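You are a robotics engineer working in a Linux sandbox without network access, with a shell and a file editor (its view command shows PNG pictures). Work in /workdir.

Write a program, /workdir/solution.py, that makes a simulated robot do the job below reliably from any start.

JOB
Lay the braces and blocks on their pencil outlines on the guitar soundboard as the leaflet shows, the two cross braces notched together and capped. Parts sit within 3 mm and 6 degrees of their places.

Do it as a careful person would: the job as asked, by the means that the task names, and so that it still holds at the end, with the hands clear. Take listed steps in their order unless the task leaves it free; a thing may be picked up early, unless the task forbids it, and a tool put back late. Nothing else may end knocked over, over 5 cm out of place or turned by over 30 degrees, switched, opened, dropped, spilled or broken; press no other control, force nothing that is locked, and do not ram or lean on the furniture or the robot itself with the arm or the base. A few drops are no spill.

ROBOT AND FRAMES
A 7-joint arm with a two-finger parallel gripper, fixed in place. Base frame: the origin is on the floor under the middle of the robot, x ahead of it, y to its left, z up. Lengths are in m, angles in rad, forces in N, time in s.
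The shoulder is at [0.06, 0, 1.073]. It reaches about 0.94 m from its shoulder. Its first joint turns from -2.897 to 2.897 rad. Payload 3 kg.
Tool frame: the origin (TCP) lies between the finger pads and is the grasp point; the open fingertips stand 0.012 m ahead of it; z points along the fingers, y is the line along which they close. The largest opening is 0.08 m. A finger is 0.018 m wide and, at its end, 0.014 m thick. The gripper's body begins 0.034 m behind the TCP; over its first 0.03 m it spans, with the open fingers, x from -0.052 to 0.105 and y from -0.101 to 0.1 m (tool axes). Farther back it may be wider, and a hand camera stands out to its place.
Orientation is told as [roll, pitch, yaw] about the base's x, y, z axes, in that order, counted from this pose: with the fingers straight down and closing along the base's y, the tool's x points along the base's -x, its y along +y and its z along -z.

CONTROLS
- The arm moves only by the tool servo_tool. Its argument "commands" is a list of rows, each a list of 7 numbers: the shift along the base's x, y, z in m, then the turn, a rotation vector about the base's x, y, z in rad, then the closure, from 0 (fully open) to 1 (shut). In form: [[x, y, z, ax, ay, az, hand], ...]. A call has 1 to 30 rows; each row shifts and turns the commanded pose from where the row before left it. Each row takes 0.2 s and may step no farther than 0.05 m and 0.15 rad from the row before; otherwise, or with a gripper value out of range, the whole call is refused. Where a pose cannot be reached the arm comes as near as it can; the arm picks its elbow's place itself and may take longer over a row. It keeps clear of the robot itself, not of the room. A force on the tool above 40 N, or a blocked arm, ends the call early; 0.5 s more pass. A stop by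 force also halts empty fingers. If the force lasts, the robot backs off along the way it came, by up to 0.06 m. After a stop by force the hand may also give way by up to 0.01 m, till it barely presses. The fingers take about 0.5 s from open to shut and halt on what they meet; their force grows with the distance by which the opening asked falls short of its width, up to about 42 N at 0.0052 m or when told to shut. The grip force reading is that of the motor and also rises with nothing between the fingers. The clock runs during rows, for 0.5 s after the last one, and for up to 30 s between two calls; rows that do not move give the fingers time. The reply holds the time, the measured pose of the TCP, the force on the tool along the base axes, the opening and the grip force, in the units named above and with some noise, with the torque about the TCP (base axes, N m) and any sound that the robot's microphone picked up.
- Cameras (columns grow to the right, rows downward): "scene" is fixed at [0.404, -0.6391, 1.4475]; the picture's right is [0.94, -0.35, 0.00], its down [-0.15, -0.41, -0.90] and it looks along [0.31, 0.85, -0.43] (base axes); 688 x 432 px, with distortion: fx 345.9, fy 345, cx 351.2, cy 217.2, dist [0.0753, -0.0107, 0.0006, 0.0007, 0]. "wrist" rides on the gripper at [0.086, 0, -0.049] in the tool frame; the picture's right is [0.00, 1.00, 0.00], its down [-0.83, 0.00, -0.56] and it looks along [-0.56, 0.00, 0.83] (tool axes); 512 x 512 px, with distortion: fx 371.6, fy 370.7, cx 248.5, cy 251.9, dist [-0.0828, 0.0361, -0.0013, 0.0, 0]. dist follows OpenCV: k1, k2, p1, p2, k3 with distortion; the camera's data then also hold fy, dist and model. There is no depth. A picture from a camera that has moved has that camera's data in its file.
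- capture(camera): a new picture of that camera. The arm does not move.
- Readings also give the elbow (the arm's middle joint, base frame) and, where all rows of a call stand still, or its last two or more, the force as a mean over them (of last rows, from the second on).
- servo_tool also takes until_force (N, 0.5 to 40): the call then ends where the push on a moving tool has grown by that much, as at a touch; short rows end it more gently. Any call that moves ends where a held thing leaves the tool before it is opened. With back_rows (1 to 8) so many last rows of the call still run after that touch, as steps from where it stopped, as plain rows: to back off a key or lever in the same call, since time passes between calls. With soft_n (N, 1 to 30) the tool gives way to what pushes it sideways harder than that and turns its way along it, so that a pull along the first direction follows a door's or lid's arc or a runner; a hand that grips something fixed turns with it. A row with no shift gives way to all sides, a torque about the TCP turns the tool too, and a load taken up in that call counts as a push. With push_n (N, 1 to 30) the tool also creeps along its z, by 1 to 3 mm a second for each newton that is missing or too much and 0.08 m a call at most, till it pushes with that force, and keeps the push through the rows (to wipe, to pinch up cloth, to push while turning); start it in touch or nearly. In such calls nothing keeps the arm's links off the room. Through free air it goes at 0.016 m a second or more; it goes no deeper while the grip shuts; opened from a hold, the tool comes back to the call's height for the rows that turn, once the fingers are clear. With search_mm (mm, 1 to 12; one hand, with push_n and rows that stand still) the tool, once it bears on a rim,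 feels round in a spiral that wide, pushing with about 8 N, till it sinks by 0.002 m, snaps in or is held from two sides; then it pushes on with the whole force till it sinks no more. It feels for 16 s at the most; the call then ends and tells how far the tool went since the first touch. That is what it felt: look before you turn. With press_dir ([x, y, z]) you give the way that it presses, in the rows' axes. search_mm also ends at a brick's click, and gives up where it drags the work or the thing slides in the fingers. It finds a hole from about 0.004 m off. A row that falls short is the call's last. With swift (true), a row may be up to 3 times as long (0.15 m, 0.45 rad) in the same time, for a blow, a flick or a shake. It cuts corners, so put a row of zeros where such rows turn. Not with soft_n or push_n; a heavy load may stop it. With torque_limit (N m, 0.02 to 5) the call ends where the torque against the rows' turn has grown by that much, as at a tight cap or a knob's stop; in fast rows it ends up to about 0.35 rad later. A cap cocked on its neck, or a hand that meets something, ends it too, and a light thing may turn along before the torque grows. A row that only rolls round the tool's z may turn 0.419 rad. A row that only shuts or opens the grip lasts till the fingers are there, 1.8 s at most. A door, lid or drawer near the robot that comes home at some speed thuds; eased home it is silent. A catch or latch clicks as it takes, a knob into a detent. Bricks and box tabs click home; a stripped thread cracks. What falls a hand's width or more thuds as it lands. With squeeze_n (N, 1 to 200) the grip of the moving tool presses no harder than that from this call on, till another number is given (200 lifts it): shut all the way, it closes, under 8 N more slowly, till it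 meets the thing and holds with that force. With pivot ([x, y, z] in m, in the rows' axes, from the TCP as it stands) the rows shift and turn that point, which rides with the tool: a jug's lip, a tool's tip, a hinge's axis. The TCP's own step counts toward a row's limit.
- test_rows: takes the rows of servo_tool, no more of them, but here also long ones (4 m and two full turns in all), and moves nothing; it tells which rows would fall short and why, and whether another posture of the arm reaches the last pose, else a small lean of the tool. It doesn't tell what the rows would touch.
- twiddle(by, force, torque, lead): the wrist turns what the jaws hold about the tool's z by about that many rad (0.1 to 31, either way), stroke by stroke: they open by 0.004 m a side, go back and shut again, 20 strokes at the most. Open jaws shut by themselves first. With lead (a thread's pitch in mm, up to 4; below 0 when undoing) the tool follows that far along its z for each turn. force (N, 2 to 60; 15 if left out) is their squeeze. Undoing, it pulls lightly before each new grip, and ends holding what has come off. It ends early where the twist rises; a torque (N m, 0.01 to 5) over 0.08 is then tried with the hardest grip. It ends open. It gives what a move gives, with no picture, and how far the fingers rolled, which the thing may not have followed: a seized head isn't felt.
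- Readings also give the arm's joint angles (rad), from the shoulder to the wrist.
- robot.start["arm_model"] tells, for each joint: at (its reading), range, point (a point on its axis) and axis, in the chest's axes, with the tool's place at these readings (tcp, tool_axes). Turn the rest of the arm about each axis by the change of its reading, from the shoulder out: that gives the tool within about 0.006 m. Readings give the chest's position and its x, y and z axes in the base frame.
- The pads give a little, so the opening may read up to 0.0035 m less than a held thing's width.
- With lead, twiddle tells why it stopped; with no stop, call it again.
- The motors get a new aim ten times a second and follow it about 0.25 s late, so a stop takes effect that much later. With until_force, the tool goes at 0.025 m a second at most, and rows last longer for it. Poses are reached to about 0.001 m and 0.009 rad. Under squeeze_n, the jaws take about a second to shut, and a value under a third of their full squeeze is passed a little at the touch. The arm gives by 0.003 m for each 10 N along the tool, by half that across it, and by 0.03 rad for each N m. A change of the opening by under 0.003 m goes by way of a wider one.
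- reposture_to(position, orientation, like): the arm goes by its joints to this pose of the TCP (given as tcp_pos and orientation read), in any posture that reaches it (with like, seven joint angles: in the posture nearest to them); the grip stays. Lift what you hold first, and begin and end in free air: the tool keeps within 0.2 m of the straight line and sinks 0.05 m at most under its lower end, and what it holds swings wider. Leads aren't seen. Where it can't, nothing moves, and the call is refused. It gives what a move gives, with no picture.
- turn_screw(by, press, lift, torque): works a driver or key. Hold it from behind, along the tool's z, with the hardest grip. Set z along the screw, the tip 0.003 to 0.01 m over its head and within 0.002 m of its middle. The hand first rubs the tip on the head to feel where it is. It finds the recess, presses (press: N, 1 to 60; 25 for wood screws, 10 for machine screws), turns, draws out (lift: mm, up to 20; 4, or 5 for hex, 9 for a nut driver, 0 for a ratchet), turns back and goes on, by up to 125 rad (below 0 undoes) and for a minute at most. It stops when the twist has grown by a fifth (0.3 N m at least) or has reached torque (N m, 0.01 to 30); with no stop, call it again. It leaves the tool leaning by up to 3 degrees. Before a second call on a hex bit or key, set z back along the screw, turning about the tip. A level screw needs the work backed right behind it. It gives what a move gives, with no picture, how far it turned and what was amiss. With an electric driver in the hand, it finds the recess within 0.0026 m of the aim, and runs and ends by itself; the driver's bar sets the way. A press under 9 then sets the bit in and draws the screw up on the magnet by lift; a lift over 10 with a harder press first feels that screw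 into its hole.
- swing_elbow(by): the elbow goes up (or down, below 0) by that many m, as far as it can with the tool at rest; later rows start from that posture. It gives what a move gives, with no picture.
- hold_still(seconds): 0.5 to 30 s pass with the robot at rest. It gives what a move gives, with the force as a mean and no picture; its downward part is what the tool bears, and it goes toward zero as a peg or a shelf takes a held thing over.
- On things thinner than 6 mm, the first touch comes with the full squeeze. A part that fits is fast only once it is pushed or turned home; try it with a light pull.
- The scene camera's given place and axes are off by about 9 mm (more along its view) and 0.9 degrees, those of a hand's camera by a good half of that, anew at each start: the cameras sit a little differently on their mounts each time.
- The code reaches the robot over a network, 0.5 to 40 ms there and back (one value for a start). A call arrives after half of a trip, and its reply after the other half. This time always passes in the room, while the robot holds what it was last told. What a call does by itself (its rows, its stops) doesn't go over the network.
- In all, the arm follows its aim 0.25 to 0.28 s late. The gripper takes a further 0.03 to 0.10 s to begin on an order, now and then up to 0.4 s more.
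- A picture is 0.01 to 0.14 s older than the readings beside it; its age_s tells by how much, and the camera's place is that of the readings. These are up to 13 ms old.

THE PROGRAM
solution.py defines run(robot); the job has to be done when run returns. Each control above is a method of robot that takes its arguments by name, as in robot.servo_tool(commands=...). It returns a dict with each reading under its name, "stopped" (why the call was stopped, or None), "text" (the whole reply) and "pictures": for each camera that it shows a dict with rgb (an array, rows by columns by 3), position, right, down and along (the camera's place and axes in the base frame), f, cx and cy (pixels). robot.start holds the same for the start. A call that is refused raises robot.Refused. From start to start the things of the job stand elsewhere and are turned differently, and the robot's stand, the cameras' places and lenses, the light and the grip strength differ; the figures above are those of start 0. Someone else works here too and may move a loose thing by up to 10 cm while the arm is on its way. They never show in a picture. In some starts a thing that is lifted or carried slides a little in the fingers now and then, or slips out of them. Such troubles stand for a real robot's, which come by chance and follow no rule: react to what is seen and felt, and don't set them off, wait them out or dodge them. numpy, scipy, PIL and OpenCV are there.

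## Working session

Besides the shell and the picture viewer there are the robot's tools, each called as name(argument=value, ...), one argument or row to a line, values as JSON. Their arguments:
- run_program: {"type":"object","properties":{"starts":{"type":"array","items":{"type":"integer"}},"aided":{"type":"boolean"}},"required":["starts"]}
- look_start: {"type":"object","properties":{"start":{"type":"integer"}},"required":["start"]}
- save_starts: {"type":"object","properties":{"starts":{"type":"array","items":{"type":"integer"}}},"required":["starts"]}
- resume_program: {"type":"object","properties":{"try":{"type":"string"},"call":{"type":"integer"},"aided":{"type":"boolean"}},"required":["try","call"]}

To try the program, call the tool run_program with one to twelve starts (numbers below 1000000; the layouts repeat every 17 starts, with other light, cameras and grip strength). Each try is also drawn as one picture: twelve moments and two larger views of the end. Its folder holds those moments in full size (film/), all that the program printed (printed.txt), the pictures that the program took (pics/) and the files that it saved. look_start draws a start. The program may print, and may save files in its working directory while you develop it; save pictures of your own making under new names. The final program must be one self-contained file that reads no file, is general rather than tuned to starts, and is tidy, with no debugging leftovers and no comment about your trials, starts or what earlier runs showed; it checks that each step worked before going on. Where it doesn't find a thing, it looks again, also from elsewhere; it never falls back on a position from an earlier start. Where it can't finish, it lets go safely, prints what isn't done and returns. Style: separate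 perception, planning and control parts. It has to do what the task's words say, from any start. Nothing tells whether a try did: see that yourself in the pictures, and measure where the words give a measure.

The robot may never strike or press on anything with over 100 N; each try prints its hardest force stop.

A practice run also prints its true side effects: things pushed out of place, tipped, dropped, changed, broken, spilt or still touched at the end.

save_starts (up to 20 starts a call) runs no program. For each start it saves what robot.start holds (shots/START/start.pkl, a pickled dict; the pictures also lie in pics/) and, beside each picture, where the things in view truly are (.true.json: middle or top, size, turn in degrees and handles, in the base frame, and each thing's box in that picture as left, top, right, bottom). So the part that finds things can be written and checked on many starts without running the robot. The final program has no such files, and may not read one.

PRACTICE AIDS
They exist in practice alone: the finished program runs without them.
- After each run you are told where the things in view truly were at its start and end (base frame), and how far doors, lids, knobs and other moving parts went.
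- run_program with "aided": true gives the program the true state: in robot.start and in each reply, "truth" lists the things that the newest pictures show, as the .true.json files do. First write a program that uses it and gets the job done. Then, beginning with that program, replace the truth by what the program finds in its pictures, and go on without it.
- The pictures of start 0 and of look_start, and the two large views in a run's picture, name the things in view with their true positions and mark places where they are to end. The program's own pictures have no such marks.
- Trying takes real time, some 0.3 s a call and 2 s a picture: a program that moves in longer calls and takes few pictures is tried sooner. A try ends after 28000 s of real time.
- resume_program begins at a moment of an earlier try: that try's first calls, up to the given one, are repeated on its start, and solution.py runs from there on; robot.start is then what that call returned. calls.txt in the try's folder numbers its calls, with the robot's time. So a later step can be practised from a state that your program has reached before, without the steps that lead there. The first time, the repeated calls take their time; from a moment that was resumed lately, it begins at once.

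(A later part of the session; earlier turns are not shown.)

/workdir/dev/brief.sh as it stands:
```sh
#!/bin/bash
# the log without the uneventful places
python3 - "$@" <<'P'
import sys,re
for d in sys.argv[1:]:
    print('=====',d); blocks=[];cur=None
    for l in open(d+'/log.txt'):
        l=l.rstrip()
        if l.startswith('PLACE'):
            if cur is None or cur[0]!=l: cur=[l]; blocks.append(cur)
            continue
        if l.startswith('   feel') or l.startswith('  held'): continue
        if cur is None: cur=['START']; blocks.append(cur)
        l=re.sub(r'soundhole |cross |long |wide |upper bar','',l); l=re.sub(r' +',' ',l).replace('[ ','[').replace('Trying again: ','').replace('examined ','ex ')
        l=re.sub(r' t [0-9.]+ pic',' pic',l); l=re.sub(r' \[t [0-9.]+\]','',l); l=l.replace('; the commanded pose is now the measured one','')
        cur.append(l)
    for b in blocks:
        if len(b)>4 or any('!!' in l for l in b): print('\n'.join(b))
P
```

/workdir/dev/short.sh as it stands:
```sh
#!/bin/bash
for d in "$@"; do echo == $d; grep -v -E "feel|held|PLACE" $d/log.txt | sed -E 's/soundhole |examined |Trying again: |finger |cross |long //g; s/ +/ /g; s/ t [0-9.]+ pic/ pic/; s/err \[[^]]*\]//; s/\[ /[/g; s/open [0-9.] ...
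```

run_program(
  starts=[63,64,65,66,67,68,69,74,75,76],
  aided=true,
)

```text
start 63: the program ran to its end; ended at 1887 s after 1344 calls; force stops 0; side effects: none; picture: runs/023_start63/film.png
truly, at the start (base frame, m): rosewood bridge plate middle [0.612, 0.317, 0.762], turned -92.0 degrees; wide flat brace middle [0.599, 0.364, 0.762], turned -2.0 degrees; soundhole strip middle [0.467, 0.369, 0.763], turned -2.0 degrees; soundhole strip middle [0.397, 0.372, 0.763], turned -2.0 degrees; lower cross brace middle [0.497, 0.538, 0.748], turned 6.0 degrees; upper cross brace middle [0.591, 0.394, 0.759], turned 0.0 degrees; rosewood lap cap middle [0.477, 0.323, 0.762], turned -2.0 degrees; thick upper bar middle [0.612, -0.387, 0.76], turned -4.0 degrees; long tone bar middle [0.592, -0.345, 0.758], turned 0.0 degrees; long tone bar middle [0.526, -0.29, 0.758], turned -180.0 degrees; neck block middle [0.528, -0.452, 0.768], turned -97.0 degrees; tail block middle [0.354, -0.121, 0.768], turned -178.0 degrees; finger brace middle [0.657, -0.249, 0.757], turned 0.0 degrees; finger brace middle [0.577, -0.249, 0.757], turned 0.0 degrees; finger brace middle [0.497, -0.249, 0.757], turned 0.0 degrees; finger brace middle [0.417, -0.249, 0.757], turned 0.0 degrees
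truly, at the end (base frame, m): rosewood bridge plate middle [0.535, -0.016, 0.766], turned -90.0 degrees; wide flat brace middle [0.535, 0.184, 0.766], turned 0.0 degrees; soundhole strip middle [0.588, 0.127, 0.767], turned 90.0 degrees; soundhole strip middle [0.483, 0.128, 0.767], turned 90.0 degrees; short soundhole block middle [0.535, 0.063, 0.768], turned 0.0 degrees; lower cross brace middle [0.556, 0.019, 0.771], turned -42.0 degrees; upper cross brace middle [0.514, 0.019, 0.771], turned -138.0 degrees; rosewood lap cap middle [0.534, 0.036, 0.781], turned -41.0 degrees; thick upper bar middle [0.535, 0.161, 0.772], turned 0.0 degrees; long tone bar middle [0.518, -0.11, 0.77], turned -15.0 degrees; long tone bar middle [0.546, -0.077, 0.77], turned 168.0 degrees; neck block middle [0.535, 0.212, 0.792], turned -90.0 degrees; tail block middle [0.535, -0.158, 0.792], turned 90.0 degrees; finger brace middle [0.633, -0.009, 0.769], turned 48.0 degrees; finger brace middle [0.602, 0.019, 0.769], turned 48.0 degrees; finger brace middle [0.468, 0.019, 0.769], turned -48.0 degrees
All parts lie on their outlines.
tries [2, 2, 3, 2, 3, 5, 3, 3, 2, 2, 2, 4, 2, 2, 2, 3, 3] pics 224 MB 258 cpu 225

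start 64: the program ran to its end; ended at 2491 s after 1786 calls; force stops 0; side effects: none; picture: runs/023_start64/film.png
truly, at the start (base frame, m): rosewood bridge plate middle [0.26, 0.731, 0.762], turned -36.0 degrees; wide flat brace middle [0.214, 0.746, 0.762], turned 54.0 degrees; soundhole strip middle [0.136, 0.64, 0.763], turned 54.0 degrees; soundhole strip middle [0.094, 0.584, 0.763], turned 54.0 degrees; short soundhole block middle [0.127, 0.532, 0.756], turned 27.0 degrees; lower cross brace middle [0.023, 0.73, 0.756], turned -145.0 degrees; upper cross brace middle [0.097, 0.691, 0.759], turned 54.0 degrees; rosewood lap cap middle [0.18, 0.623, 0.762], turned 54.0 degrees; thick upper bar middle [0.763, 0.145, 0.76], turned 45.0 degrees; long tone bar middle [0.774, -0.043, 0.746], turned 52.0 degrees; long tone bar middle [0.704, 0.204, 0.758], turned 45.0 degrees; neck block middle [0.582, -0.005, 0.777], turned 165.0 degrees; tail block middle [0.716, -0.011, 0.748], turned 113.0 degrees; finger brace middle [0.711, 0.288, 0.757], turned 45.0 degrees; finger brace middle [0.655, 0.232, 0.757], turned 45.0 degrees; finger brace middle [0.598, 0.175, 0.757], turned 45.0 degrees
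truly, at the end (base frame, m): rosewood bridge plate middle [0.46, 0.367, 0.766], turned -45.0 degrees; wide flat brace middle [0.319, 0.508, 0.766], turned 45.0 degrees; soundhole strip middle [0.396, 0.506, 0.767], turned 135.0 degrees; soundhole strip middle [0.322, 0.432, 0.767], turned 135.0 degrees; short soundhole block middle [0.404, 0.423, 0.768], turned -135.0 degrees; lower cross brace middle [0.45, 0.406, 0.771], turned 3.0 degrees; upper cross brace middle [0.421, 0.377, 0.771], turned -93.0 degrees; rosewood lap cap middle [0.422, 0.406, 0.781], turned 4.0 degrees; thick upper bar middle [0.336, 0.492, 0.772], turned 45.0 degrees; long tone bar middle [0.515, 0.288, 0.77], turned 30.0 degrees; long tone bar middle [0.512, 0.332, 0.77], turned 33.0 degrees; neck block middle [0.299, 0.528, 0.792], turned 135.0 degrees; tail block middle [0.56, 0.267, 0.792], turned 135.0 degrees; finger brace middle [0.525, 0.44, 0.769], turned 93.0 degrees; finger brace middle [0.638, 0.271, 0.745], turned 45.0 degrees; finger brace middle [0.598, 0.175, 0.757], turned 45.0 degrees
Not laid: finger brace, finger brace
tries [2, 4, 2, 2, 2, 3, 2, 2, 2, 2, 2, 2, 25, 24, 2, 2, 3] pics 369 MB 375 cpu 592

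start 65: the program ran to its end; ended at 6301 s after 4416 calls; force stops 0; side effects: none; picture: runs/023_start65/film.png
truly, at the start (base frame, m): rosewood bridge plate middle [0.251, 0.535, 0.762], turned -46.0 degrees; wide flat brace middle [0.208, 0.558, 0.762], turned 44.0 degrees; soundhole strip middle [0.113, 0.466, 0.763], turned 44.0 degrees; soundhole strip middle [0.063, 0.417, 0.763], turned 44.0 degrees; short soundhole block middle [0.169, 0.25, 0.744], turned -123.0 degrees; lower cross brace middle [0.092, 0.577, 0.759], turned 44.0 degrees; upper cross brace middle [0.123, 0.545, 0.759], turned 44.0 degrees; rosewood lap cap middle [0.154, 0.441, 0.762], turned 44.0 degrees; thick upper bar middle [0.728, 0.039, 0.76], turned 45.0 degrees; long tone bar middle [0.698, 0.069, 0.758], turned 45.0 degrees; long tone bar middle [0.772, 0.19, 0.757], turned -126.0 degrees; neck block middle [0.745, -0.078, 0.768], turned 15.0 degrees; tail block middle [0.346, 0.075, 0.768], turned -124.0 degrees; finger brace middle [0.676, 0.182, 0.757], turned 45.0 degrees; finger brace middle [0.619, 0.126, 0.757], turned 45.0 degrees; finger brace middle [0.563, 0.069, 0.757], turned 45.0 degrees
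truly, at the end (base frame, m): rosewood bridge plate middle [0.425, 0.26, 0.766], turned -45.0 degrees; wide flat brace middle [0.285, 0.403, 0.766], turned 45.0 degrees; soundhole strip middle [0.36, 0.399, 0.767], turned 135.0 degrees; soundhole strip middle [0.286, 0.326, 0.767], turned 135.0 degrees; short soundhole block middle [0.369, 0.317, 0.768], turned -135.0 degrees; lower cross brace middle [0.415, 0.301, 0.771], turned 3.0 degrees; upper cross brace middle [0.385, 0.271, 0.771], turned -93.0 degrees; rosewood lap cap middle [0.388, 0.297, 0.781], turned 5.0 degrees; thick upper bar middle [0.3, 0.386, 0.772], turned 45.0 degrees; long tone bar middle [0.476, 0.226, 0.77], turned 33.0 degrees; long tone bar middle [0.479, 0.182, 0.77], turned -150.0 degrees; neck block middle [0.264, 0.422, 0.792], turned -45.0 degrees; tail block middle [0.525, 0.16, 0.792], turned -45.0 degrees; finger brace middle [0.487, 0.341, 0.769], turned 87.0 degrees; finger brace middle [0.352, 0.24, 0.769], turned -3.0 degrees; finger brace middle [0.447, 0.335, 0.769], turned 90.0 degrees
Not laid: lap cap, finger brace
tries [2, 20, 8, 2, 4, 8, 4, 24, 2, 3, 2, 24, 23, 2, 5, 3, 2] pics 785 MB 541 cpu 1037

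start 66: the program ran to its end; ended at 2862 s after 1994 calls; force stops 0; side effects: none; picture: runs/023_start66/film.png
truly, at the start (base frame, m): rosewood bridge plate middle [0.348, 0.632, 0.762], turned -45.0 degrees; wide flat brace middle [0.305, 0.654, 0.762], turned 45.0 degrees; soundhole strip middle [0.212, 0.56, 0.763], turned 45.0 degrees; soundhole strip middle [0.162, 0.511, 0.763], turned 45.0 degrees; short soundhole block middle [0.114, 0.456, 0.744], turned 58.0 degrees; lower cross brace middle [0.092, 0.682, 0.757], turned -48.0 degrees; upper cross brace middle [0.315, 0.739, 0.759], turned -140.0 degrees; rosewood lap cap middle [0.253, 0.536, 0.762], turned 45.0 degrees; thick upper bar middle [0.798, 0.11, 0.76], turned 45.0 degrees; long tone bar middle [0.769, 0.139, 0.758], turned 45.0 degrees; long tone bar middle [0.771, 0.208, 0.758], turned 31.0 degrees; neck block middle [0.783, -0.009, 0.754], turned -10.0 degrees; tail block middle [0.664, 0.037, 0.78], turned 133.0 degrees; finger brace middle [0.747, 0.253, 0.757], turned 45.0 degrees; finger brace middle [0.69, 0.197, 0.757], turned 45.0 degrees; finger brace middle [0.634, 0.14, 0.757], turned 45.0 degrees
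truly, at the end (base frame, m): rosewood bridge plate middle [0.496, 0.331, 0.766], turned -45.0 degrees; wide flat brace middle [0.355, 0.473, 0.766], turned 45.0 degrees; soundhole strip middle [0.431, 0.471, 0.767], turned 135.0 degrees; soundhole strip middle [0.357, 0.397, 0.767], turned 135.0 degrees; short soundhole block middle [0.44, 0.388, 0.768], turned 45.0 degrees; lower cross brace middle [0.486, 0.371, 0.771], turned 2.0 degrees; upper cross brace middle [0.456, 0.342, 0.771], turned -93.0 degrees; rosewood lap cap middle [0.457, 0.37, 0.781], turned 3.0 degrees; thick upper bar middle [0.37, 0.457, 0.772], turned 45.0 degrees; long tone bar middle [0.546, 0.295, 0.77], turned 33.0 degrees; neck block middle [0.335, 0.493, 0.792], turned -45.0 degrees; tail block middle [0.595, 0.232, 0.792], turned -45.0 degrees; finger brace middle [0.56, 0.406, 0.769], turned 93.0 degrees; finger brace middle [0.518, 0.404, 0.769], turned 93.0 degrees; finger brace middle [0.423, 0.309, 0.769], turned -3.0 degrees; finger brace middle [0.422, 0.268, 0.769], turned -3.0 degrees
Not laid: long tone bar
tries [3, 2, 2, 2, 2, 3, 3, 2, 3, 2, 24, 2, 2, 3, 2, 5, 4] pics 388 MB 362 cpu 470

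start 67: the program ran to its end; ended at 2110 s after 1517 calls; force stops 0; side effects: none; picture: runs/023_start67/film.png
truly, at the start (base frame, m): rosewood bridge plate middle [0.572, 0.357, 0.762], turned -90.0 degrees; wide flat brace middle [0.557, 0.403, 0.762], turned 0.0 degrees; soundhole strip middle [0.425, 0.403, 0.763], turned 0.0 degrees; soundhole strip middle [0.355, 0.403, 0.763], turned 0.0 degrees; short soundhole block middle [0.329, 0.366, 0.756], turned 123.0 degrees; lower cross brace middle [0.475, 0.559, 0.748], turned -174.0 degrees; upper cross brace middle [0.592, 0.459, 0.759], turned 173.0 degrees; rosewood lap cap middle [0.437, 0.357, 0.762], turned 0.0 degrees; thick upper bar middle [0.483, -0.415, 0.756], turned -94.0 degrees; long tone bar middle [0.701, -0.237, 0.752], turned 108.0 degrees; long tone bar middle [0.446, -0.167, 0.758], turned -2.0 degrees; neck block middle [0.337, -0.293, 0.78], turned -172.0 degrees; tail block middle [0.349, -0.395, 0.768], turned -14.0 degrees; finger brace middle [0.607, -0.199, 0.757], turned 0.0 degrees; finger brace middle [0.527, -0.199, 0.757], turned 0.0 degrees; finger brace middle [0.447, -0.199, 0.757], turned 0.0 degrees
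truly, at the end (base frame, m): rosewood bridge plate middle [0.485, 0.035, 0.766], turned -90.0 degrees; wide flat brace middle [0.485, 0.236, 0.766], turned 2.0 degrees; soundhole strip middle [0.537, 0.178, 0.767], turned 90.0 degrees; soundhole strip middle [0.434, 0.178, 0.767], turned -90.0 degrees; short soundhole block middle [0.485, 0.113, 0.768], turned 0.0 degrees; lower cross brace middle [0.506, 0.069, 0.771], turned -42.0 degrees; upper cross brace middle [0.465, 0.069, 0.771], turned -138.0 degrees; rosewood lap cap middle [0.486, 0.088, 0.781], turned -42.0 degrees; thick upper bar middle [0.485, 0.211, 0.772], turned 180.0 degrees; long tone bar middle [0.468, -0.06, 0.77], turned -15.0 degrees; long tone bar middle [0.495, -0.027, 0.77], turned 168.0 degrees; neck block middle [0.485, 0.262, 0.792], turned -90.0 degrees; tail block middle [0.484, -0.107, 0.792], turned 90.0 degrees; finger brace middle [0.583, 0.042, 0.769], turned 48.0 degrees; finger brace middle [0.552, 0.07, 0.769], turned 48.0 degrees; finger brace middle [0.418, 0.069, 0.769], turned 132.0 degrees
All parts lie on their outlines.
tries [3, 2, 2, 2, 3, 3, 2, 2, 11, 2, 2, 2, 2, 2, 2, 2, 3] pics 258 MB 284 cpu 237

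start 68: the program ran to its end; ended at 1923 s after 1416 calls; force stops 0; side effects: none; picture: runs/023_start68/film.png
truly, at the start (base frame, m): rosewood bridge plate middle [0.371, 0.586, 0.762], turned -46.0 degrees; wide flat brace middle [0.329, 0.609, 0.762], turned 44.0 degrees; soundhole strip middle [0.233, 0.518, 0.763], turned 44.0 degrees; soundhole strip middle [0.183, 0.47, 0.763], turned 44.0 degrees; short soundhole block middle [0.21, 0.464, 0.756], turned 50.0 degrees; lower cross brace middle [0.128, 0.643, 0.756], turned 6.0 degrees; upper cross brace middle [0.244, 0.597, 0.759], turned 44.0 degrees; rosewood lap cap middle [0.274, 0.493, 0.762], turned 44.0 degrees; thick upper bar middle [0.866, -0.012, 0.756], turned 127.0 degrees; long tone bar middle [0.804, 0.104, 0.758], turned 45.0 degrees; long tone bar middle [0.88, 0.231, 0.755], turned -138.0 degrees; neck block middle [0.75, -0.105, 0.768], turned -172.0 degrees; tail block middle [0.602, -0.028, 0.768], turned 28.0 degrees; finger brace middle [0.782, 0.218, 0.757], turned 45.0 degrees; finger brace middle [0.725, 0.161, 0.757], turned 45.0 degrees; finger brace middle [0.669, 0.105, 0.757], turned 45.0 degrees
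truly, at the end (base frame, m): rosewood bridge plate middle [0.531, 0.295, 0.766], turned -45.0 degrees; wide flat brace middle [0.39, 0.438, 0.766], turned 45.0 degrees; soundhole strip middle [0.466, 0.434, 0.767], turned 135.0 degrees; soundhole strip middle [0.392, 0.361, 0.767], turned 135.0 degrees; short soundhole block middle [0.475, 0.353, 0.768], turned 45.0 degrees; lower cross brace middle [0.521, 0.336, 0.771], turned 3.0 degrees; upper cross brace middle [0.492, 0.306, 0.771], turned -93.0 degrees; rosewood lap cap middle [0.492, 0.335, 0.781], turned 3.0 degrees; thick upper bar middle [0.406, 0.421, 0.772], turned -135.0 degrees; long tone bar middle [0.582, 0.261, 0.77], turned 33.0 degrees; long tone bar middle [0.585, 0.218, 0.77], turned -150.0 degrees; neck block middle [0.37, 0.458, 0.792], turned 135.0 degrees; tail block middle [0.631, 0.196, 0.792], turned -45.0 degrees; finger brace middle [0.595, 0.37, 0.769], turned 93.0 degrees; finger brace middle [0.553, 0.369, 0.769], turned 93.0 degrees; finger brace middle [0.458, 0.275, 0.769], turned -3.0 degrees
All parts lie on their outlines.
tries [3, 2, 2, 2, 2, 2, 3, 2, 3, 2, 5, 2, 3, 2, 2, 2, 3] pics 233 MB 260 cpu 220

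start 69: the program ran to its end; ended at 1834 s after 1263 calls; force stops 0; side effects: none; picture: runs/023_start69/film.png
truly, at the start (base frame, m): rosewood bridge plate middle [0.572, 0.207, 0.762], turned -90.0 degrees; wide flat brace middle [0.557, 0.253, 0.762], turned 0.0 degrees; soundhole strip middle [0.425, 0.253, 0.763], turned 0.0 degrees; soundhole strip middle [0.355, 0.253, 0.763], turned 0.0 degrees; short soundhole block middle [0.301, -0.049, 0.744], turned -129.0 degrees; lower cross brace middle [0.508, 0.403, 0.748], turned -179.0 degrees; upper cross brace middle [0.605, 0.35, 0.759], turned -11.0 degrees; rosewood lap cap middle [0.437, 0.207, 0.762], turned 0.0 degrees; thick upper bar middle [0.542, -0.487, 0.76], turned 0.0 degrees; long tone bar middle [0.542, -0.445, 0.758], turned 0.0 degrees; long tone bar middle [0.309, -0.209, 0.746], turned 90.0 degrees; neck block middle [0.35, -0.458, 0.78], turned 89.0 degrees; tail block middle [0.703, -0.386, 0.768], turned -65.0 degrees; finger brace middle [0.607, -0.349, 0.757], turned 0.0 degrees; finger brace middle [0.527, -0.349, 0.757], turned 0.0 degrees; finger brace middle [0.447, -0.349, 0.757], turned 0.0 degrees
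truly, at the end (base frame, m): rosewood bridge plate middle [0.485, -0.116, 0.766], turned -90.0 degrees; wide flat brace middle [0.485, 0.083, 0.766], turned 0.0 degrees; soundhole strip middle [0.537, 0.028, 0.767], turned 90.0 degrees; soundhole strip middle [0.434, 0.028, 0.767], turned 90.0 degrees; short soundhole block middle [0.485, -0.036, 0.768], turned 180.0 degrees; lower cross brace middle [0.506, -0.08, 0.771], turned -42.0 degrees; upper cross brace middle [0.465, -0.081, 0.771], turned -138.0 degrees; rosewood lap cap middle [0.485, -0.062, 0.781], turned -42.0 degrees; thick upper bar middle [0.484, 0.061, 0.772], turned 0.0 degrees; long tone bar middle [0.496, -0.178, 0.77], turned -12.0 degrees; long tone bar middle [0.468, -0.21, 0.77], turned 165.0 degrees; neck block middle [0.485, 0.112, 0.792], turned 90.0 degrees; tail block middle [0.485, -0.257, 0.792], turned -90.0 degrees; finger brace middle [0.584, -0.108, 0.769], turned 48.0 degrees; finger brace middle [0.551, -0.081, 0.769], turned 48.0 degrees; finger brace middle [0.418, -0.081, 0.769], turned -48.0 degrees
All parts lie on their outlines.
tries [2, 2, 4, 2, 2, 2, 2, 2, 2, 3, 6, 2, 2, 2, 2, 2, 2] pics 206 MB 274 cpu 227

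start 74: the program ran to its end; ended at 2068 s after 1496 calls; force stops 0; side effects: none; picture: runs/023_start74/film.png
truly, at the start (base frame, m): rosewood bridge plate middle [0.563, 0.263, 0.762], turned -97.0 degrees; wide flat brace middle [0.554, 0.31, 0.762], turned -7.0 degrees; soundhole strip middle [0.423, 0.326, 0.763], turned -7.0 degrees; soundhole strip middle [0.353, 0.334, 0.763], turned -7.0 degrees; short soundhole block middle [0.295, 0.105, 0.744], turned -134.0 degrees; lower cross brace middle [0.571, 0.454, 0.748], turned 162.0 degrees; upper cross brace middle [0.506, 0.391, 0.759], turned 180.0 degrees; rosewood lap cap middle [0.429, 0.279, 0.762], turned -7.0 degrees; thick upper bar middle [0.551, -0.447, 0.76], turned -174.0 degrees; long tone bar middle [0.542, -0.395, 0.758], turned 0.0 degrees; long tone bar middle [0.498, -0.35, 0.758], turned -3.0 degrees; neck block middle [0.373, -0.483, 0.776], turned -138.0 degrees; tail block middle [0.283, -0.37, 0.749], turned 0.0 degrees; finger brace middle [0.607, -0.299, 0.757], turned 0.0 degrees; finger brace middle [0.527, -0.299, 0.757], turned 0.0 degrees; finger brace middle [0.447, -0.299, 0.757], turned 0.0 degrees
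truly, at the end (base frame, m): rosewood bridge plate middle [0.485, -0.066, 0.766], turned -90.0 degrees; wide flat brace middle [0.485, 0.134, 0.766], turned 0.0 degrees; soundhole strip middle [0.538, 0.078, 0.767], turned 90.0 degrees; soundhole strip middle [0.433, 0.078, 0.767], turned -90.0 degrees; short soundhole block middle [0.486, 0.014, 0.768], turned -180.0 degrees; lower cross brace middle [0.505, -0.031, 0.771], turned -42.0 degrees; upper cross brace middle [0.463, -0.031, 0.771], turned -139.0 degrees; rosewood lap cap middle [0.485, -0.014, 0.781], turned -43.0 degrees; thick upper bar middle [0.485, 0.111, 0.772], turned -180.0 degrees; long tone bar middle [0.468, -0.16, 0.77], turned -15.0 degrees; long tone bar middle [0.496, -0.127, 0.77], turned -12.0 degrees; neck block middle [0.487, 0.162, 0.792], turned -90.0 degrees; tail block middle [0.485, -0.207, 0.792], turned 90.0 degrees; finger brace middle [0.583, -0.059, 0.769], turned 48.0 degrees; finger brace middle [0.553, -0.03, 0.769], turned 48.0 degrees; finger brace middle [0.419, -0.03, 0.769], turned -48.0 degrees
All parts lie on their outlines.
tries [2, 2, 8, 2, 2, 3, 3, 3, 2, 2, 2, 2, 3, 2, 2, 3, 4] pics 252 MB 258 cpu 260

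start 75: the program ran to its end; ended at 3008 s after 1961 calls; force stops 0; side effects: none; picture: runs/023_start75/film.png
truly, at the start (base frame, m): rosewood bridge plate middle [0.329, 0.622, 0.762], turned -45.0 degrees; wide flat brace middle [0.286, 0.643, 0.762], turned 45.0 degrees; soundhole strip middle [0.192, 0.55, 0.763], turned 45.0 degrees; soundhole strip middle [0.143, 0.501, 0.763], turned 45.0 degrees; short soundhole block middle [0.344, 0.22, 0.744], turned 74.0 degrees; lower cross brace middle [0.11, 0.723, 0.748], turned 26.0 degrees; upper cross brace middle [0.186, 0.648, 0.759], turned 39.0 degrees; rosewood lap cap middle [0.233, 0.526, 0.762], turned 45.0 degrees; thick upper bar middle [0.798, 0.11, 0.76], turned 45.0 degrees; long tone bar middle [0.769, 0.139, 0.758], turned 45.0 degrees; long tone bar middle [0.569, -0.013, 0.743], turned -39.0 degrees; neck block middle [0.814, 0.006, 0.768], turned 20.0 degrees; tail block middle [0.765, -0.041, 0.768], turned -113.0 degrees; finger brace middle [0.747, 0.253, 0.757], turned 45.0 degrees; finger brace middle [0.69, 0.197, 0.757], turned 45.0 degrees; finger brace middle [0.634, 0.14, 0.757], turned 45.0 degrees
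truly, at the end (base frame, m): rosewood bridge plate middle [0.496, 0.332, 0.766], turned -45.0 degrees; wide flat brace middle [0.355, 0.473, 0.766], turned 45.0 degrees; soundhole strip middle [0.431, 0.47, 0.767], turned 135.0 degrees; soundhole strip middle [0.357, 0.397, 0.767], turned 135.0 degrees; short soundhole block middle [0.44, 0.387, 0.768], turned 45.0 degrees; lower cross brace middle [0.486, 0.371, 0.771], turned 3.0 degrees; upper cross brace middle [0.456, 0.342, 0.771], turned -93.0 degrees; rosewood lap cap middle [0.458, 0.37, 0.781], turned 3.0 degrees; thick upper bar middle [0.371, 0.457, 0.772], turned 45.0 degrees; long tone bar middle [0.547, 0.297, 0.77], turned 33.0 degrees; long tone bar middle [0.55, 0.253, 0.77], turned 30.0 degrees; neck block middle [0.335, 0.493, 0.792], turned -45.0 degrees; tail block middle [0.595, 0.232, 0.792], turned -45.0 degrees; finger brace middle [0.421, 0.268, 0.769], turned 177.0 degrees; finger brace middle [0.56, 0.406, 0.769], turned 93.0 degrees; finger brace middle [0.518, 0.404, 0.769], turned 93.0 degrees
All parts lie on their outlines.
tries [3, 2, 2, 2, 2, 2, 8, 2, 2, 2, 5, 4, 2, 2, 9, 2, 2] pics 326 MB 374 cpu 481

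start 76: the program ran to its end; ended at 2168 s after 1535 calls; force stops 0; side effects: none; picture: runs/023_start76/film.png
truly, at the start (base frame, m): rosewood bridge plate middle [0.697, 0.375, 0.762], turned -87.0 degrees; wide flat brace middle [0.679, 0.42, 0.762], turned 3.0 degrees; soundhole strip middle [0.547, 0.413, 0.763], turned 3.0 degrees; soundhole strip middle [0.477, 0.409, 0.763], turned 3.0 degrees; lower cross brace middle [0.406, 0.449, 0.748], turned 89.0 degrees; upper cross brace middle [0.546, 0.596, 0.756], turned 67.0 degrees; rosewood lap cap middle [0.562, 0.368, 0.762], turned 3.0 degrees; thick upper bar middle [0.642, -0.337, 0.76], turned 0.0 degrees; long tone bar middle [0.642, -0.295, 0.758], turned 0.0 degrees; long tone bar middle [0.642, -0.253, 0.758], turned 0.0 degrees; neck block middle [0.497, -0.38, 0.776], turned 142.0 degrees; tail block middle [0.591, -0.428, 0.768], turned 21.0 degrees; finger brace middle [0.707, -0.199, 0.757], turned 0.0 degrees; finger brace middle [0.627, -0.199, 0.757], turned 0.0 degrees; finger brace middle [0.547, -0.199, 0.757], turned 0.0 degrees; finger brace middle [0.467, -0.199, 0.757], turned 0.0 degrees
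truly, at the end (base frame, m): rosewood bridge plate middle [0.584, 0.034, 0.766], turned -90.0 degrees; wide flat brace middle [0.584, 0.233, 0.766], turned 0.0 degrees; soundhole strip middle [0.637, 0.178, 0.767], turned 90.0 degrees; soundhole strip middle [0.533, 0.177, 0.767], turned 90.0 degrees; short soundhole block middle [0.585, 0.113, 0.768], turned 180.0 degrees; lower cross brace middle [0.606, 0.069, 0.771], turned -42.0 degrees; upper cross brace middle [0.564, 0.069, 0.771], turned -138.0 degrees; rosewood lap cap middle [0.585, 0.088, 0.781], turned -42.0 degrees; thick upper bar middle [0.585, 0.211, 0.772], turned 0.0 degrees; long tone bar middle [0.568, -0.06, 0.77], turned -15.0 degrees; long tone bar middle [0.596, -0.027, 0.77], turned -12.0 degrees; neck block middle [0.585, 0.262, 0.792], turned 89.0 degrees; tail block middle [0.584, -0.107, 0.792], turned 90.0 degrees; finger brace middle [0.683, 0.041, 0.769], turned 48.0 degrees; finger brace middle [0.652, 0.069, 0.769], turned 48.0 degrees; finger brace middle [0.518, 0.07, 0.769], turned 132.0 degrees
All parts lie on their outlines.
tries [3, 4, 5, 2, 3, 3, 5, 2, 2, 2, 2, 2, 2, 2, 3, 2, 2] pics 266 MB 280 cpu 260
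```

```bash
cd /workdir; cat > dev/ev.sh <<'P'
#!/bin/bash
# eventful places only
dev/brief.sh "$@" | grep -v -E "swing_elbow|reposture_to" | sed 's/err None None //; s/ err \[[^]]*\]//' | awk '/^(PLACE|=====|START)/{if(n>3||e)printf "%s",b; b="";n=0;e=0} {b=b $0 "\n"; if($0!~/^PLACE/)n++; if($0~/!!|=====|CALL|SOUND/)e=1} END{printf "%s",b}' | cut -c1-150
P
chmod +x dev/ev.sh; dev/ev.sh runs/023_start64 | head -90
```

```text
===== runs/023_start64
PLACE 12 finger brace
 ex finger brace [42.4 -286.5 -7. ] yaw 179.7 tilt 0.0 fit 0.63 0 pic 112
 take finger brace [-0. 0. 14.5] lean 0/0 open 0.018 cost 0.0 to [67. -18. 0.]
 TESTDROP at [50. -208. 52.]
search_near ['finger brace [58.2 -246.8 -21.8] yaw -180.0 tilt 90.0']
!! test drop.
review changed ['bridge plate', 'lower brace']
PLACE 12 finger brace
 ex finger brace [58.7 -247.6 -19.3] yaw 179.8 tilt 64.6 fit 0.70 59 pic 137
survey 17 parts
!! there is no way to hold the finger brace.
 ex finger brace [58.6 -247.6 -19.2] yaw 179.8 tilt 63.7 fit 0.60 59 pic 164
survey 17 parts
!! there is no way to hold the finger brace.
 ex finger brace [58.5 -247.5 -19.2] yaw 179.9 tilt 64.4 fit 0.67 59 pic 188
survey 17 parts
!! there is no way to hold the finger brace.
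 ex finger brace [58.3 -247.5 -19.1] yaw 179.8 tilt 64.1 fit 0.66 59 pic 215
survey 17 parts
!! there is no way to hold the finger brace.
PLACE 13 finger brace
 ex finger brace [58.4 -247.6 -19.1] yaw 179.7 tilt 63.9 fit 0.65 59 pic 239
survey 17 parts
!! there is no way to hold the finger brace.
 ex finger brace [58.5 -247.5 -19.2] yaw 179.9 tilt 63.9 fit 0.66 59 pic 266
survey 17 parts
!! there is no way to hold the finger brace.
 ex finger brace [58.5 -247.5 -19.1] yaw 179.7 tilt 64.3 fit 0.70 59 pic 290
survey 17 parts
!! there is no way to hold the finger brace.
 ex finger brace [58.5 -247.5 -19.2] yaw 179.7 tilt 63.8 fit 0.63 59 pic 317
survey 17 parts
!! there is no way to hold the finger brace.
PLACE 16 tail block
 ex tail block [-86. -501.8 -16. ] yaw 67.5 tilt 90.0 fit 0.70 90 pic 355
 take tail block [-17. 11. 28.] lean 44/39 open 0.068 cost 7.6 to [67. 486. 17.]
 ex tail block [40.7 478.8 16. ] yaw -171.2 tilt 0.0 fit 0.50 0 pic 359
 take tail block [0. 0. 45.] lean 0/0 open 0.028 cost 0.1 to [0. -195. 0.]
 ex tail block [-0.4 -195.4 28. ] yaw -179.3 tilt 0.0 fit 0.38 0 pic 363
review changed []
!! Not laid: finger brace, finger brace
```

```bash
cd /workdir; dev/ev.sh runs/023_start66 | awk '/PLACE 10/,/PLACE 13/' | head -60
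```

```text
PLACE 10 long tone bar
 ex tone bar [57.1 -382.9 -6. ] yaw -180.0 tilt 0.0 fit 0.67 0 pic 151
 take tone bar [-0. 0. 14.5] lean 0/0 open 0.018 cost 0.1 to [-17. -148. 0.]
 TESTDROP at [26. -289. 47.]
search_near ['tone bar [57.4 -308.4 -8.9] yaw 170.8 tilt 90.0']
!! test drop.
review changed []
 ex tone bar [25.4 -303.6 -9. ] yaw 170.7 tilt 90.0 fit 0.53 90 pic 172
 take tone bar [17.9 -12. 6. ] lean 10/10 open 0.024 cost 3.6 to [83. 411. -9.]
 ex tone bar [83. 405. -9.] yaw 179.9 tilt 90.0 fit 0.51 90 pic 176
 ex tail block [-88.5 -381. 16. ] yaw 178.8 tilt 0.0 fit 0.39 0 pic 179
 take tone bar [-0. -11.7 6. ] lean 0/0 open 0.024 cost 0.8 to [-94. -381. 47.]
 ex tone bar [-88.2 -381.3 47.2] yaw -91.1 tilt 92.3 fit 0.75 90 pic 183
 take tone bar [45. 0. 12.5] lean 92/8 open 0.050 cost 1.0 to [83. 405. -9.]
 CALL 985 servo_tool t 1373.8 stopped: None F [7.6, 1.2, 19.1] z [0.703, 0.0088, 0.8302]
!! the fingers didn't shut on the tone bar.
 poor fit 0.01 pic 187
search_near ['tone bar [-62.3 -443.1 -9.1] yaw 54.8 tilt 90.0']
!! the tone bar isn't where it was seen.
 ex tone bar [-62.3 -443.4 -9. ] yaw 54.8 tilt 90.0 fit 0.54 90 pic 195
 ex tail block [-82.8 -396.3 -21.1] yaw -168.2 tilt 8.1 fit 0.37 86 pic 201
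survey 17 parts
!! there is no way to hold the tone bar.
 ex tone bar [-62.3 -443.3 -9. ] yaw 54.8 tilt 90.0 fit 0.53 90 pic 228
 ex tail block [-80.5 -412.9 -0.3] yaw 101.4 tilt 86.5 fit 0.60 86 pic 231
 take tail block [0. 6.5 28. ] lean 6/0 open 0.068 cost 0.2 to [53. 363. -4.]
 ex tone bar [-61.8 -443.5 -9. ] yaw 54.7 tilt 90.0 fit 0.64 90 pic 235
survey 17 parts
!! there is no way to hold the tone bar.
 ex tone bar [-62.1 -443.7 -9. ] yaw 54.7 tilt 90.0 fit 0.56 90 pic 259
survey 17 parts
!! there is no way to hold the tone bar.
PLACE 13 finger brace
```

```bash
cd /workdir; dev/ev.sh runs/023_start65 | grep -v "^survey" | cut -c1-125 | sed -n 1,75p
```

```text
===== runs/023_start65
PLACE 5 lower cross brace
 ex lower brace [-12.8 404.4 -4.5] yaw -0.8 tilt 0.0 fit 0.60 0 pic 63
 take lower brace [0. 0. 18.1] lean 0/0 open 0.019 cost 0.9 to [21. -19. 0.]
 TESTDROP at [-10. 374. 52.]
search_near ['lower brace [-9.7 374.2 -1.1] yaw 176.0 tilt 0.5']
!! test drop.
review changed []
 ex lower brace [-9.6 374.8 -4.5] yaw -3.8 tilt 0.0 fit 0.70 0 pic 78
 ex upper brace [-13.4 360.5 -4.5] yaw -0.8 tilt 0.0 fit 0.71 0 pic 81
 DRAG upper brace [-13.4 360.5 -4.5] yaw -0.8 tilt 0.0 -> upper brace [-13.6 348.5 -4.5] yaw -0.8 tilt 0.0
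 ex lower brace [-9.4 375. -4.5] yaw -3.6 tilt 0.0 fit 0.66 0 pic 85
 take lower brace [-10. 0. 14.5] lean 0/0 open 0.014 cost 1.9 to [21. -19. 0.]
!! the fingers met something over the lower brace.
 ex lower brace [-9.8 375.1 -4.5] yaw -3.7 tilt 0.0 fit 0.66 0 pic 89
 take lower brace [-22.1 0. 16. ] lean 10/10 open 0.014 cost 3.7 to [21. -19. 0.]
 ex lower brace [20.3 -18.6 7.5] yaw -42.0 tilt 0.0 fit 0.75 0 pic 93
PLACE 9 long tone bar
 ex tone bar [57.6 -382.4 -6. ] yaw -180.0 tilt 0.0 fit 0.65 0 pic 117
 take tone bar [-0. 0. 14.5] lean 0/0 open 0.018 cost 0.1 to [11. -115. 0.]
 TESTDROP at [36. -264. 48.]
search_near ['tone bar [37.8 -262.4 -6.5] yaw 174.0 tilt 0.0']
!! test drop.
review changed ['lower brace']
PLACE 11 finger brace
 ex finger brace [122.5 -286.6 -7. ] yaw 180.0 tilt 0.0 fit 0.72 0 pic 149
 take finger brace [-0. 0. 14.5] lean 0/0 open 0.018 cost 0.0 to [98. -46. 0.]
 TESTDROP at [106. -114. 51.]
search_near []
!! test drop.
review changed []
 ex finger brace [112.8 -120. 5.4] yaw -166.4 tilt 107.4 fit 0.60 105 pic 188
 DRAG finger brace [112.8 -120. 5.4] yaw -166.4 tilt 107.4 -> finger brace [132.8 -120. 5.4] yaw -166.4 tilt 107.4
 ex finger brace [131.2 -120.6 5.5] yaw -166.2 tilt 107.1 fit 0.61 105 pic 192
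 ex neck block [-13.1 -519.7 4. ] yaw 59.9 tilt 0.0 fit 0.58 0 pic 195
 take finger brace [-19. -11.7 5. ] lean 18/0 open 0.022 cost 7.3 to [-15. -524. 35.]
 ex finger brace [42.5 -287.1 -7. ] yaw -0.1 tilt 0.0 fit 0.63 0 pic 199
 take finger brace [0. 0. 14.5] lean 0/0 open 0.018 cost 0.0 to [98. -46. 0.]
 ex finger brace [99. -45.9 10.3] yaw 44.7 tilt 14.1 fit 0.55 15 pic 203
 take finger brace [0. 0. 14.5] lean 14/0 open 0.018 cost 0.3 to [98. -46. 0.]
 ex finger brace [99.3 -46.4 10.6] yaw 43.6 tilt 14.2 fit 0.59 15 pic 207
 take finger brace [0. 0. 14.5] lean 14/0 open 0.018 cost 0.3 to [98. -46. 0.]
 ex finger brace [98.4 -46.4 10.6] yaw 44.7 tilt 14.4 fit 0.60 15 pic 211
 take finger brace [0. 0. 14.5] lean 14/0 open 0.018 cost 0.3 to [98. -46. 0.]
 ex finger brace [99. -46.5 10.4] yaw 43.4 tilt 14.2 fit 0.59 15 pic 215
 take finger brace [0. 0. 14.5] lean 14/0 open 0.018 cost 0.3 to [98. -46. 0.]
 ex finger brace [98.7 -46.9 10.4] yaw 44.1 tilt 14.5 fit 0.60 15 pic 219
 take finger brace [0. 0. 14.5] lean 14/0 open 0.018 cost 0.3 to [98. -46. 0.]
 ex finger brace [98.4 -46.4 10.2] yaw 43.3 tilt 14.3 fit 0.55 15 pic 223
 take finger brace [0. 0. 14.5] lean 14/0 open 0.018 cost 0.3 to [98. -46. 0.]
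 ex finger brace [99.2 -46.3 10.3] yaw 43.8 tilt 14.2 fit 0.56 15 pic 227
 take finger brace [0. 0. 14.5] lean 14/0 open 0.018 cost 0.3 to [98. -46. 0.]
 ex finger brace [99.6 -46.8 10.5] yaw 44.0 tilt 14.1 fit 0.61 15 pic 231
 take finger brace [0. 0. 14.5] lean 14/0 open 0.018 cost 0.3 to [98. -46. 0.]
 ex finger brace [99.3 -46.6 10.7] yaw 44.7 tilt 14.0 fit 0.59 15 pic 235
 take finger brace [0. 0. 14.5] lean 14/0 open 0.018 cost 0.3 to [98. -46. 0.]
 ex finger brace [98.9 -46.6 10.5] yaw 44.1 tilt 14.4 fit 0.55 15 pic 239
 take finger brace [0. 0. 14.5] lean 14/0 open 0.018 cost 0.3 to [98. -46. 0.]
 ex finger brace [98.5 -45.8 10.3] yaw 44.1 tilt 13.7 fit 0.55 15 pic 243
 take finger brace [0. 0. 14.5] lean 14/0 open 0.018 cost 0.3 to [98. -46. 0.]
 ex finger brace [99.3 -46.6 10.4] yaw 44.5 tilt 14.0 fit 0.51 15 pic 247
 take finger brace [0. 0. 14.5] lean 14/0 open 0.018 cost 0.3 to [98. -46. 0.]
 ex finger brace [99.7 -46.3 10.3] yaw 44.8 tilt 13.9 fit 0.61 15 pic 251
 take finger brace [0. 0. 14.5] lean 14/0 open 0.018 cost 0.3 to [98. -46. 0.]
 ex finger brace [98.8 -46.8 10.5] yaw 43.7 tilt 14.9 fit 0.60 15 pic 255
 take finger brace [0. 0. 14.5] lean 15/0 open 0.018 cost 0.3 to [98. -46. 0.]
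 ex finger brace [98.2 -46.1 10.4] yaw 44.1 tilt 13.2 fit 0.60 14 pic 259
 take finger brace [0. 0. 14.5] lean 13/0 open 0.018 cost 0.2 to [98. -46. 0.]
 ex finger brace [98.6 -46.9 10.4] yaw 45.2 tilt 13.7 fit 0.58 15 pic 263
 take finger brace [0. 0. 14.5] lean 14/0 open 0.018 cost 0.3 to [98. -46. 0.]
 ex finger brace [98.1 -46.1 10.6] yaw 44.8 tilt 13.4 fit 0.53 15 pic 267
 take finger brace [0. 0. 14.5] lean 13/0 open 0.018 cost 0.3 to [98. -46. 0.]
 ex finger brace [99.8 -46. 10.1] yaw 44.3 tilt 14.2 fit 0.57 14 pic 271
 take finger brace [0. 0. 14.5] lean 14/0 open 0.018 cost 0.3 to [98. -46. 0.]
 ex finger brace [98.5 -47.7 10.5] yaw 45.1 tilt 14.0 fit 0.58 15 pic 275
```

```bash
cd /workdir; cat dev/spot.py; timeout 250 python3 dev/spot.py 023_start65 98 -46 5 186 204 2>&1 | tail -3; dev/short.sh runs/023_start65 | grep -v -E "CALL|^survey" | sed -n '/pic 275/,$p' | awk 'NR>8' | cut -c1-110 | head -70
```

```text
# spot.py run x y z(mm, board) first last [half]: crops of all pictures in that range that show the spot, with masks
exec(open('dev/lib.py').read())
run=sys.argv[1]; pt=np.array(list(map(float,sys.argv[2:5])))*MM; a,z=map(int,sys.argv[5:7]); half=float(sys.argv[7])*MM if len(sys.argv)>7 else 0.06
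R=Rec(run); P=apply(R.board,pt); ims=[]
for n in range(a,z):
    v=R.view(n); c=v.project(P[None])
    if not v.shows(c).all() or len(ims)>=12: continue
    c=c[0]; h=half*v.focal[0]/np.linalg.norm(v.pose[:3,3]-P); k=110/h
    M=np.array([[k,0,(h-c[0])*k],[0,k,(h-c[1])*k]])
    im=cv2.warpAffine(u8(255*(v.smooth/255)**0.7),M,(220,220),flags=cv2.INTER_CUBIC); cv2.putText(im,str(n),(3,14),0,0.5,(255,255,0))
    m=cv2.warpAffine(np.dstack([v.masks['dark'],v.masks['felt']//3,v.masks['spruce']]),M,(220,220))
    ims.append(np.vstack([im,m]))
while len(ims)%6: ims.append(np.zeros_like(ims[0]))
cv2.imwrite('v/spot.png',np.vstack([np.hstack(ims[i:i+6]) for i in range(0,len(ims),6)]))
    R=Rec(run); P=apply(R.board,pt); ims=[]
  File "<string>", line 11, in __init__
FileNotFoundError: [Errno 2] No such file or directory: '023_start65'
search_near ['brace [-0.6 -376. -7.1] yaw 170.7 tilt 1.0']
!! the brace isn't where it was seen.
 brace [-117.3 -287.3 -7. ] yaw 179.4 tilt 0.0 fit 0.62  0 pic 295
 take brace [-0. 0. 14.5] lean 0/0 cost 0.0 to [67. -18. 0.]
 brace [68. -17.6 11.8] yaw -126.4 tilt 18.5 fit 0.52  0 pic 299
 take brace [-0. 0. 14.5] lean 18/0 cost 0.5 to [67. -18. 0.]
 brace [67.1 -17.4 11.8] yaw -126.7 tilt 18.3 fit 0.58  0 pic 303
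 take brace [-0. 0. 14.5] lean 18/0 cost 0.5 to [67. -18. 0.]
 brace [66.9 -17.4 11.9] yaw -126.7 tilt 18.8 fit 0.55  0 pic 307
 take brace [-0. 0. 14.5] lean 19/0 cost 0.5 to [67. -18. 0.]
 brace [66.8 -17.6 11.7] yaw -127.0 tilt 17.4 fit 0.56  0 pic 311
 take brace [-0. 0. 14.5] lean 17/0 cost 0.4 to [67. -18. 0.]
 brace [66.3 -16.7 11.7] yaw -127.7 tilt 17.7 fit 0.52  0 pic 315
 take brace [-0. 0. 14.5] lean 18/0 cost 0.3 to [67. -18. 0.]
 brace [67.5 -17.7 11.8] yaw -126.0 tilt 19.0 fit 0.53  0 pic 319
 take brace [-0. 0. 14.5] lean 19/0 cost 0.5 to [67. -18. 0.]
 brace [66.7 -16.7 11.7] yaw -126.3 tilt 17.0 fit 0.53  0 pic 323
 take brace [-0. 0. 14.5] lean 17/0 cost 0.3 to [67. -18. 0.]
 brace [67.2 -17.7 11.7] yaw -127.0 tilt 18.2 fit 0.56  0 pic 327
 take brace [-0. 0. 14.5] lean 18/0 cost 0.5 to [67. -18. 0.]
 brace [67.1 -17.2 11.8] yaw -127.0 tilt 18.3 fit 0.51  0 pic 331
 take brace [-0. 0. 14.5] lean 18/0 cost 0.5 to [67. -18. 0.]
 brace [67. -17.3 11.3] yaw -127.3 tilt 17.9 fit 0.48  0 pic 335
 take brace [-0. 0. 14.5] lean 18/0 cost 0.5 to [67. -18. 0.]
 brace [67.3 -18.4 12. ] yaw -125.2 tilt 18.6 fit 0.54  0 pic 339
 take brace [-0. 0. 14.5] lean 19/0 cost 0.6 to [67. -18. 0.]
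 brace [66.9 -18.2 11.6] yaw -125.0 tilt 18.2 fit 0.52  0 pic 343
 take brace [-0. 0. 14.5] lean 18/0 cost 0.5 to [67. -18. 0.]
 brace [66.7 -17.6 11.3] yaw -126.7 tilt 18.3 fit 0.51  0 pic 347
 take brace [-0. 0. 14.5] lean 18/0 cost 0.5 to [67. -18. 0.]
 brace [66.8 -18.1 11.5] yaw -126.5 tilt 19.1 fit 0.51  0 pic 351
 take brace [-0. 0. 14.5] lean 19/0 cost 0.6 to [67. -18. 0.]
 brace [66.9 -16.9 11.5] yaw -128.0 tilt 17.8 fit 0.51  0 pic 355
 take brace [-0. 0. 14.5] lean 18/0 cost 0.5 to [67. -18. 0.]
 brace [67. -17.9 11.4] yaw -126.5 tilt 18.3 fit 0.50  0 pic 359
 take brace [-0. 0. 14.5] lean 18/0 cost 0.5 to [67. -18. 0.]
 brace [67. -18.5 11.7] yaw -127.4 tilt 18.7 fit 0.43  0 pic 363
 take brace [-0. 0. 14.5] lean 19/0 cost 0.6 to [67. -18. 0.]
 brace [67.5 -17.6 11.3] yaw -126.2 tilt 17.7 fit 0.55  0 pic 367
 take brace [-0. 0. 14.5] lean 18/0 cost 0.5 to [67. -18. 0.]
 brace [67.3 -18. 11.6] yaw -126.5 tilt 17.5 fit 0.48  0 pic 371
 take brace [-0. 0. 14.5] lean 17/0 cost 0.4 to [67. -18. 0.]
 brace [67.2 -18.1 5. ] yaw -132.5 tilt 0.0 fit 0.59  0 pic 375
 brace [-0.3 -375.8 -7. ] yaw 170.4 tilt 0.0 fit 0.65  0 pic 378
 take brace [-0. 0. 14.5] lean 0/0 cost 0.1 to [-67. -18. 0.]
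 brace [-66.9 -17.5 5. ] yaw 131.8 tilt 0.0 fit 0.63  0 pic 382
 brace [-12.6 -520. 34.6] yaw -31.3 tilt 93.7 fit 0.69  90 pic 385
 take brace [-0. -10.4 6.4] lean 56/16 cost 8.8 to [-133. 409. -7.]
 brace [-133.9 400.7 -9. ] yaw -3.9 tilt 90.0 fit 0.52  90 pic 389
 neck block [-13.1 -520.1 4. ] yaw 59.8 tilt 0.0 fit 0.64  0 pic 392
 take brace [-0. 11.7 5. ] lean 0/0 cost 0.7 to [-16. -524. 35.]
 brace [-12.9 -520.6 35. ] yaw 149.8 tilt 86.8 fit 0.72  90 pic 396
 take brace [0. 10.4 6.4] lean 49/16 cost 8.5 to [-133. 409. -7.]
 brace [-132.5 408.6 -7. ] yaw 179.7 tilt 0.0 fit 0.72  0 pic 400
 take brace [-0. 0. 14.5] lean 0/0 cost 0.3 to [-98. -46. 0.]
 brace [-98.8 -45.8 5. ] yaw 131.5 tilt 0.0 fit 0.67  0 pic 404
 neck block [-12.9 -520. 4. ] yaw 59.7 tilt 0.0 fit 0.62  0 pic 407
 take neck block [0. 0. 45.] lean 0/0 cost 0.2 to [0. 174. 0.]
 neck block [-0.1 174.7 28. ] yaw -0.4 tilt 0.0 fit 0.45  0 pic 411
 tail block [-186.8 -130.4 4. ] yaw 101.0 tilt 0.0 fit 0.55  0 pic 414
 take tail block [0. 0. 45.] lean 8/8 cost 1.3 to [0. -195. 0.]
 tail block [0. -195.6 28. ] yaw -179.7 tilt 0.0 fit 0.47  0 pic 418
review changed ['bridge plate', 'short block', 'strip', 'upper brace', 'lap cap', 'lower brace', 'neck block']
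 bridge plate [5.6 -59. 2. ] yaw 1.6 tilt 0.0 fit 0.63  0 pic 427
 take bridge plate [0. 0. 13.] lean 0/0 cost 0.1 to [0. -54. 0.]
 bridge plate [1. -58.7 2. ] yaw 3.0 tilt 0.0 fit 0.64  0 pic 431
 take bridge plate [0. 0. 13.] lean 0/0 cost 0.1 to [0. -54. 0.]
!! the fingers met something over the bridge plate.
 bridge plate [0.4 -58.6 2. ] yaw 3.0 tilt 0.0 fit 0.68  0 pic 435
 take bridge plate [0. 0. 13.] lean 0/0 cost 2.6 to [0. -54. 0.]
```

View /workdir/v/spot.png

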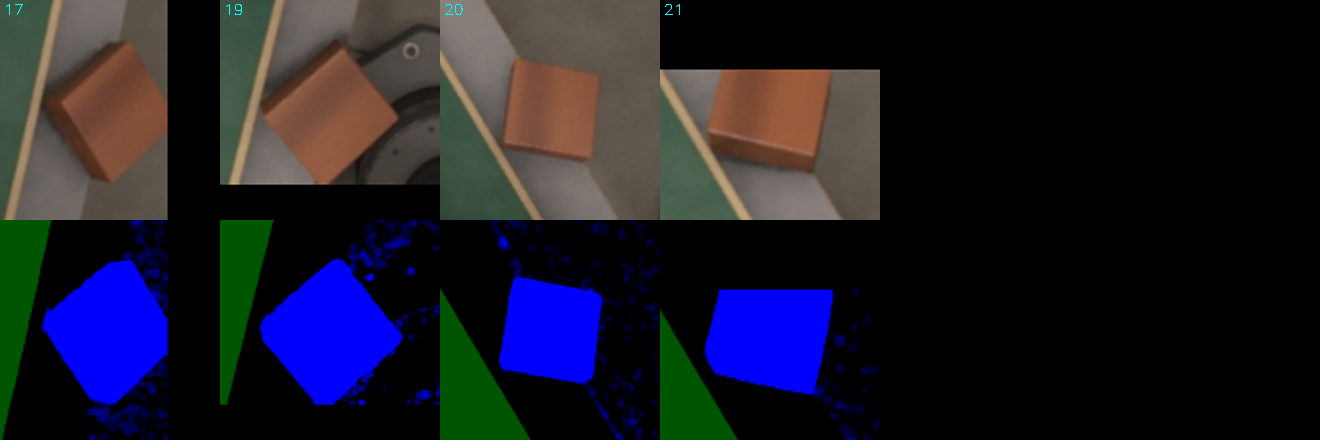

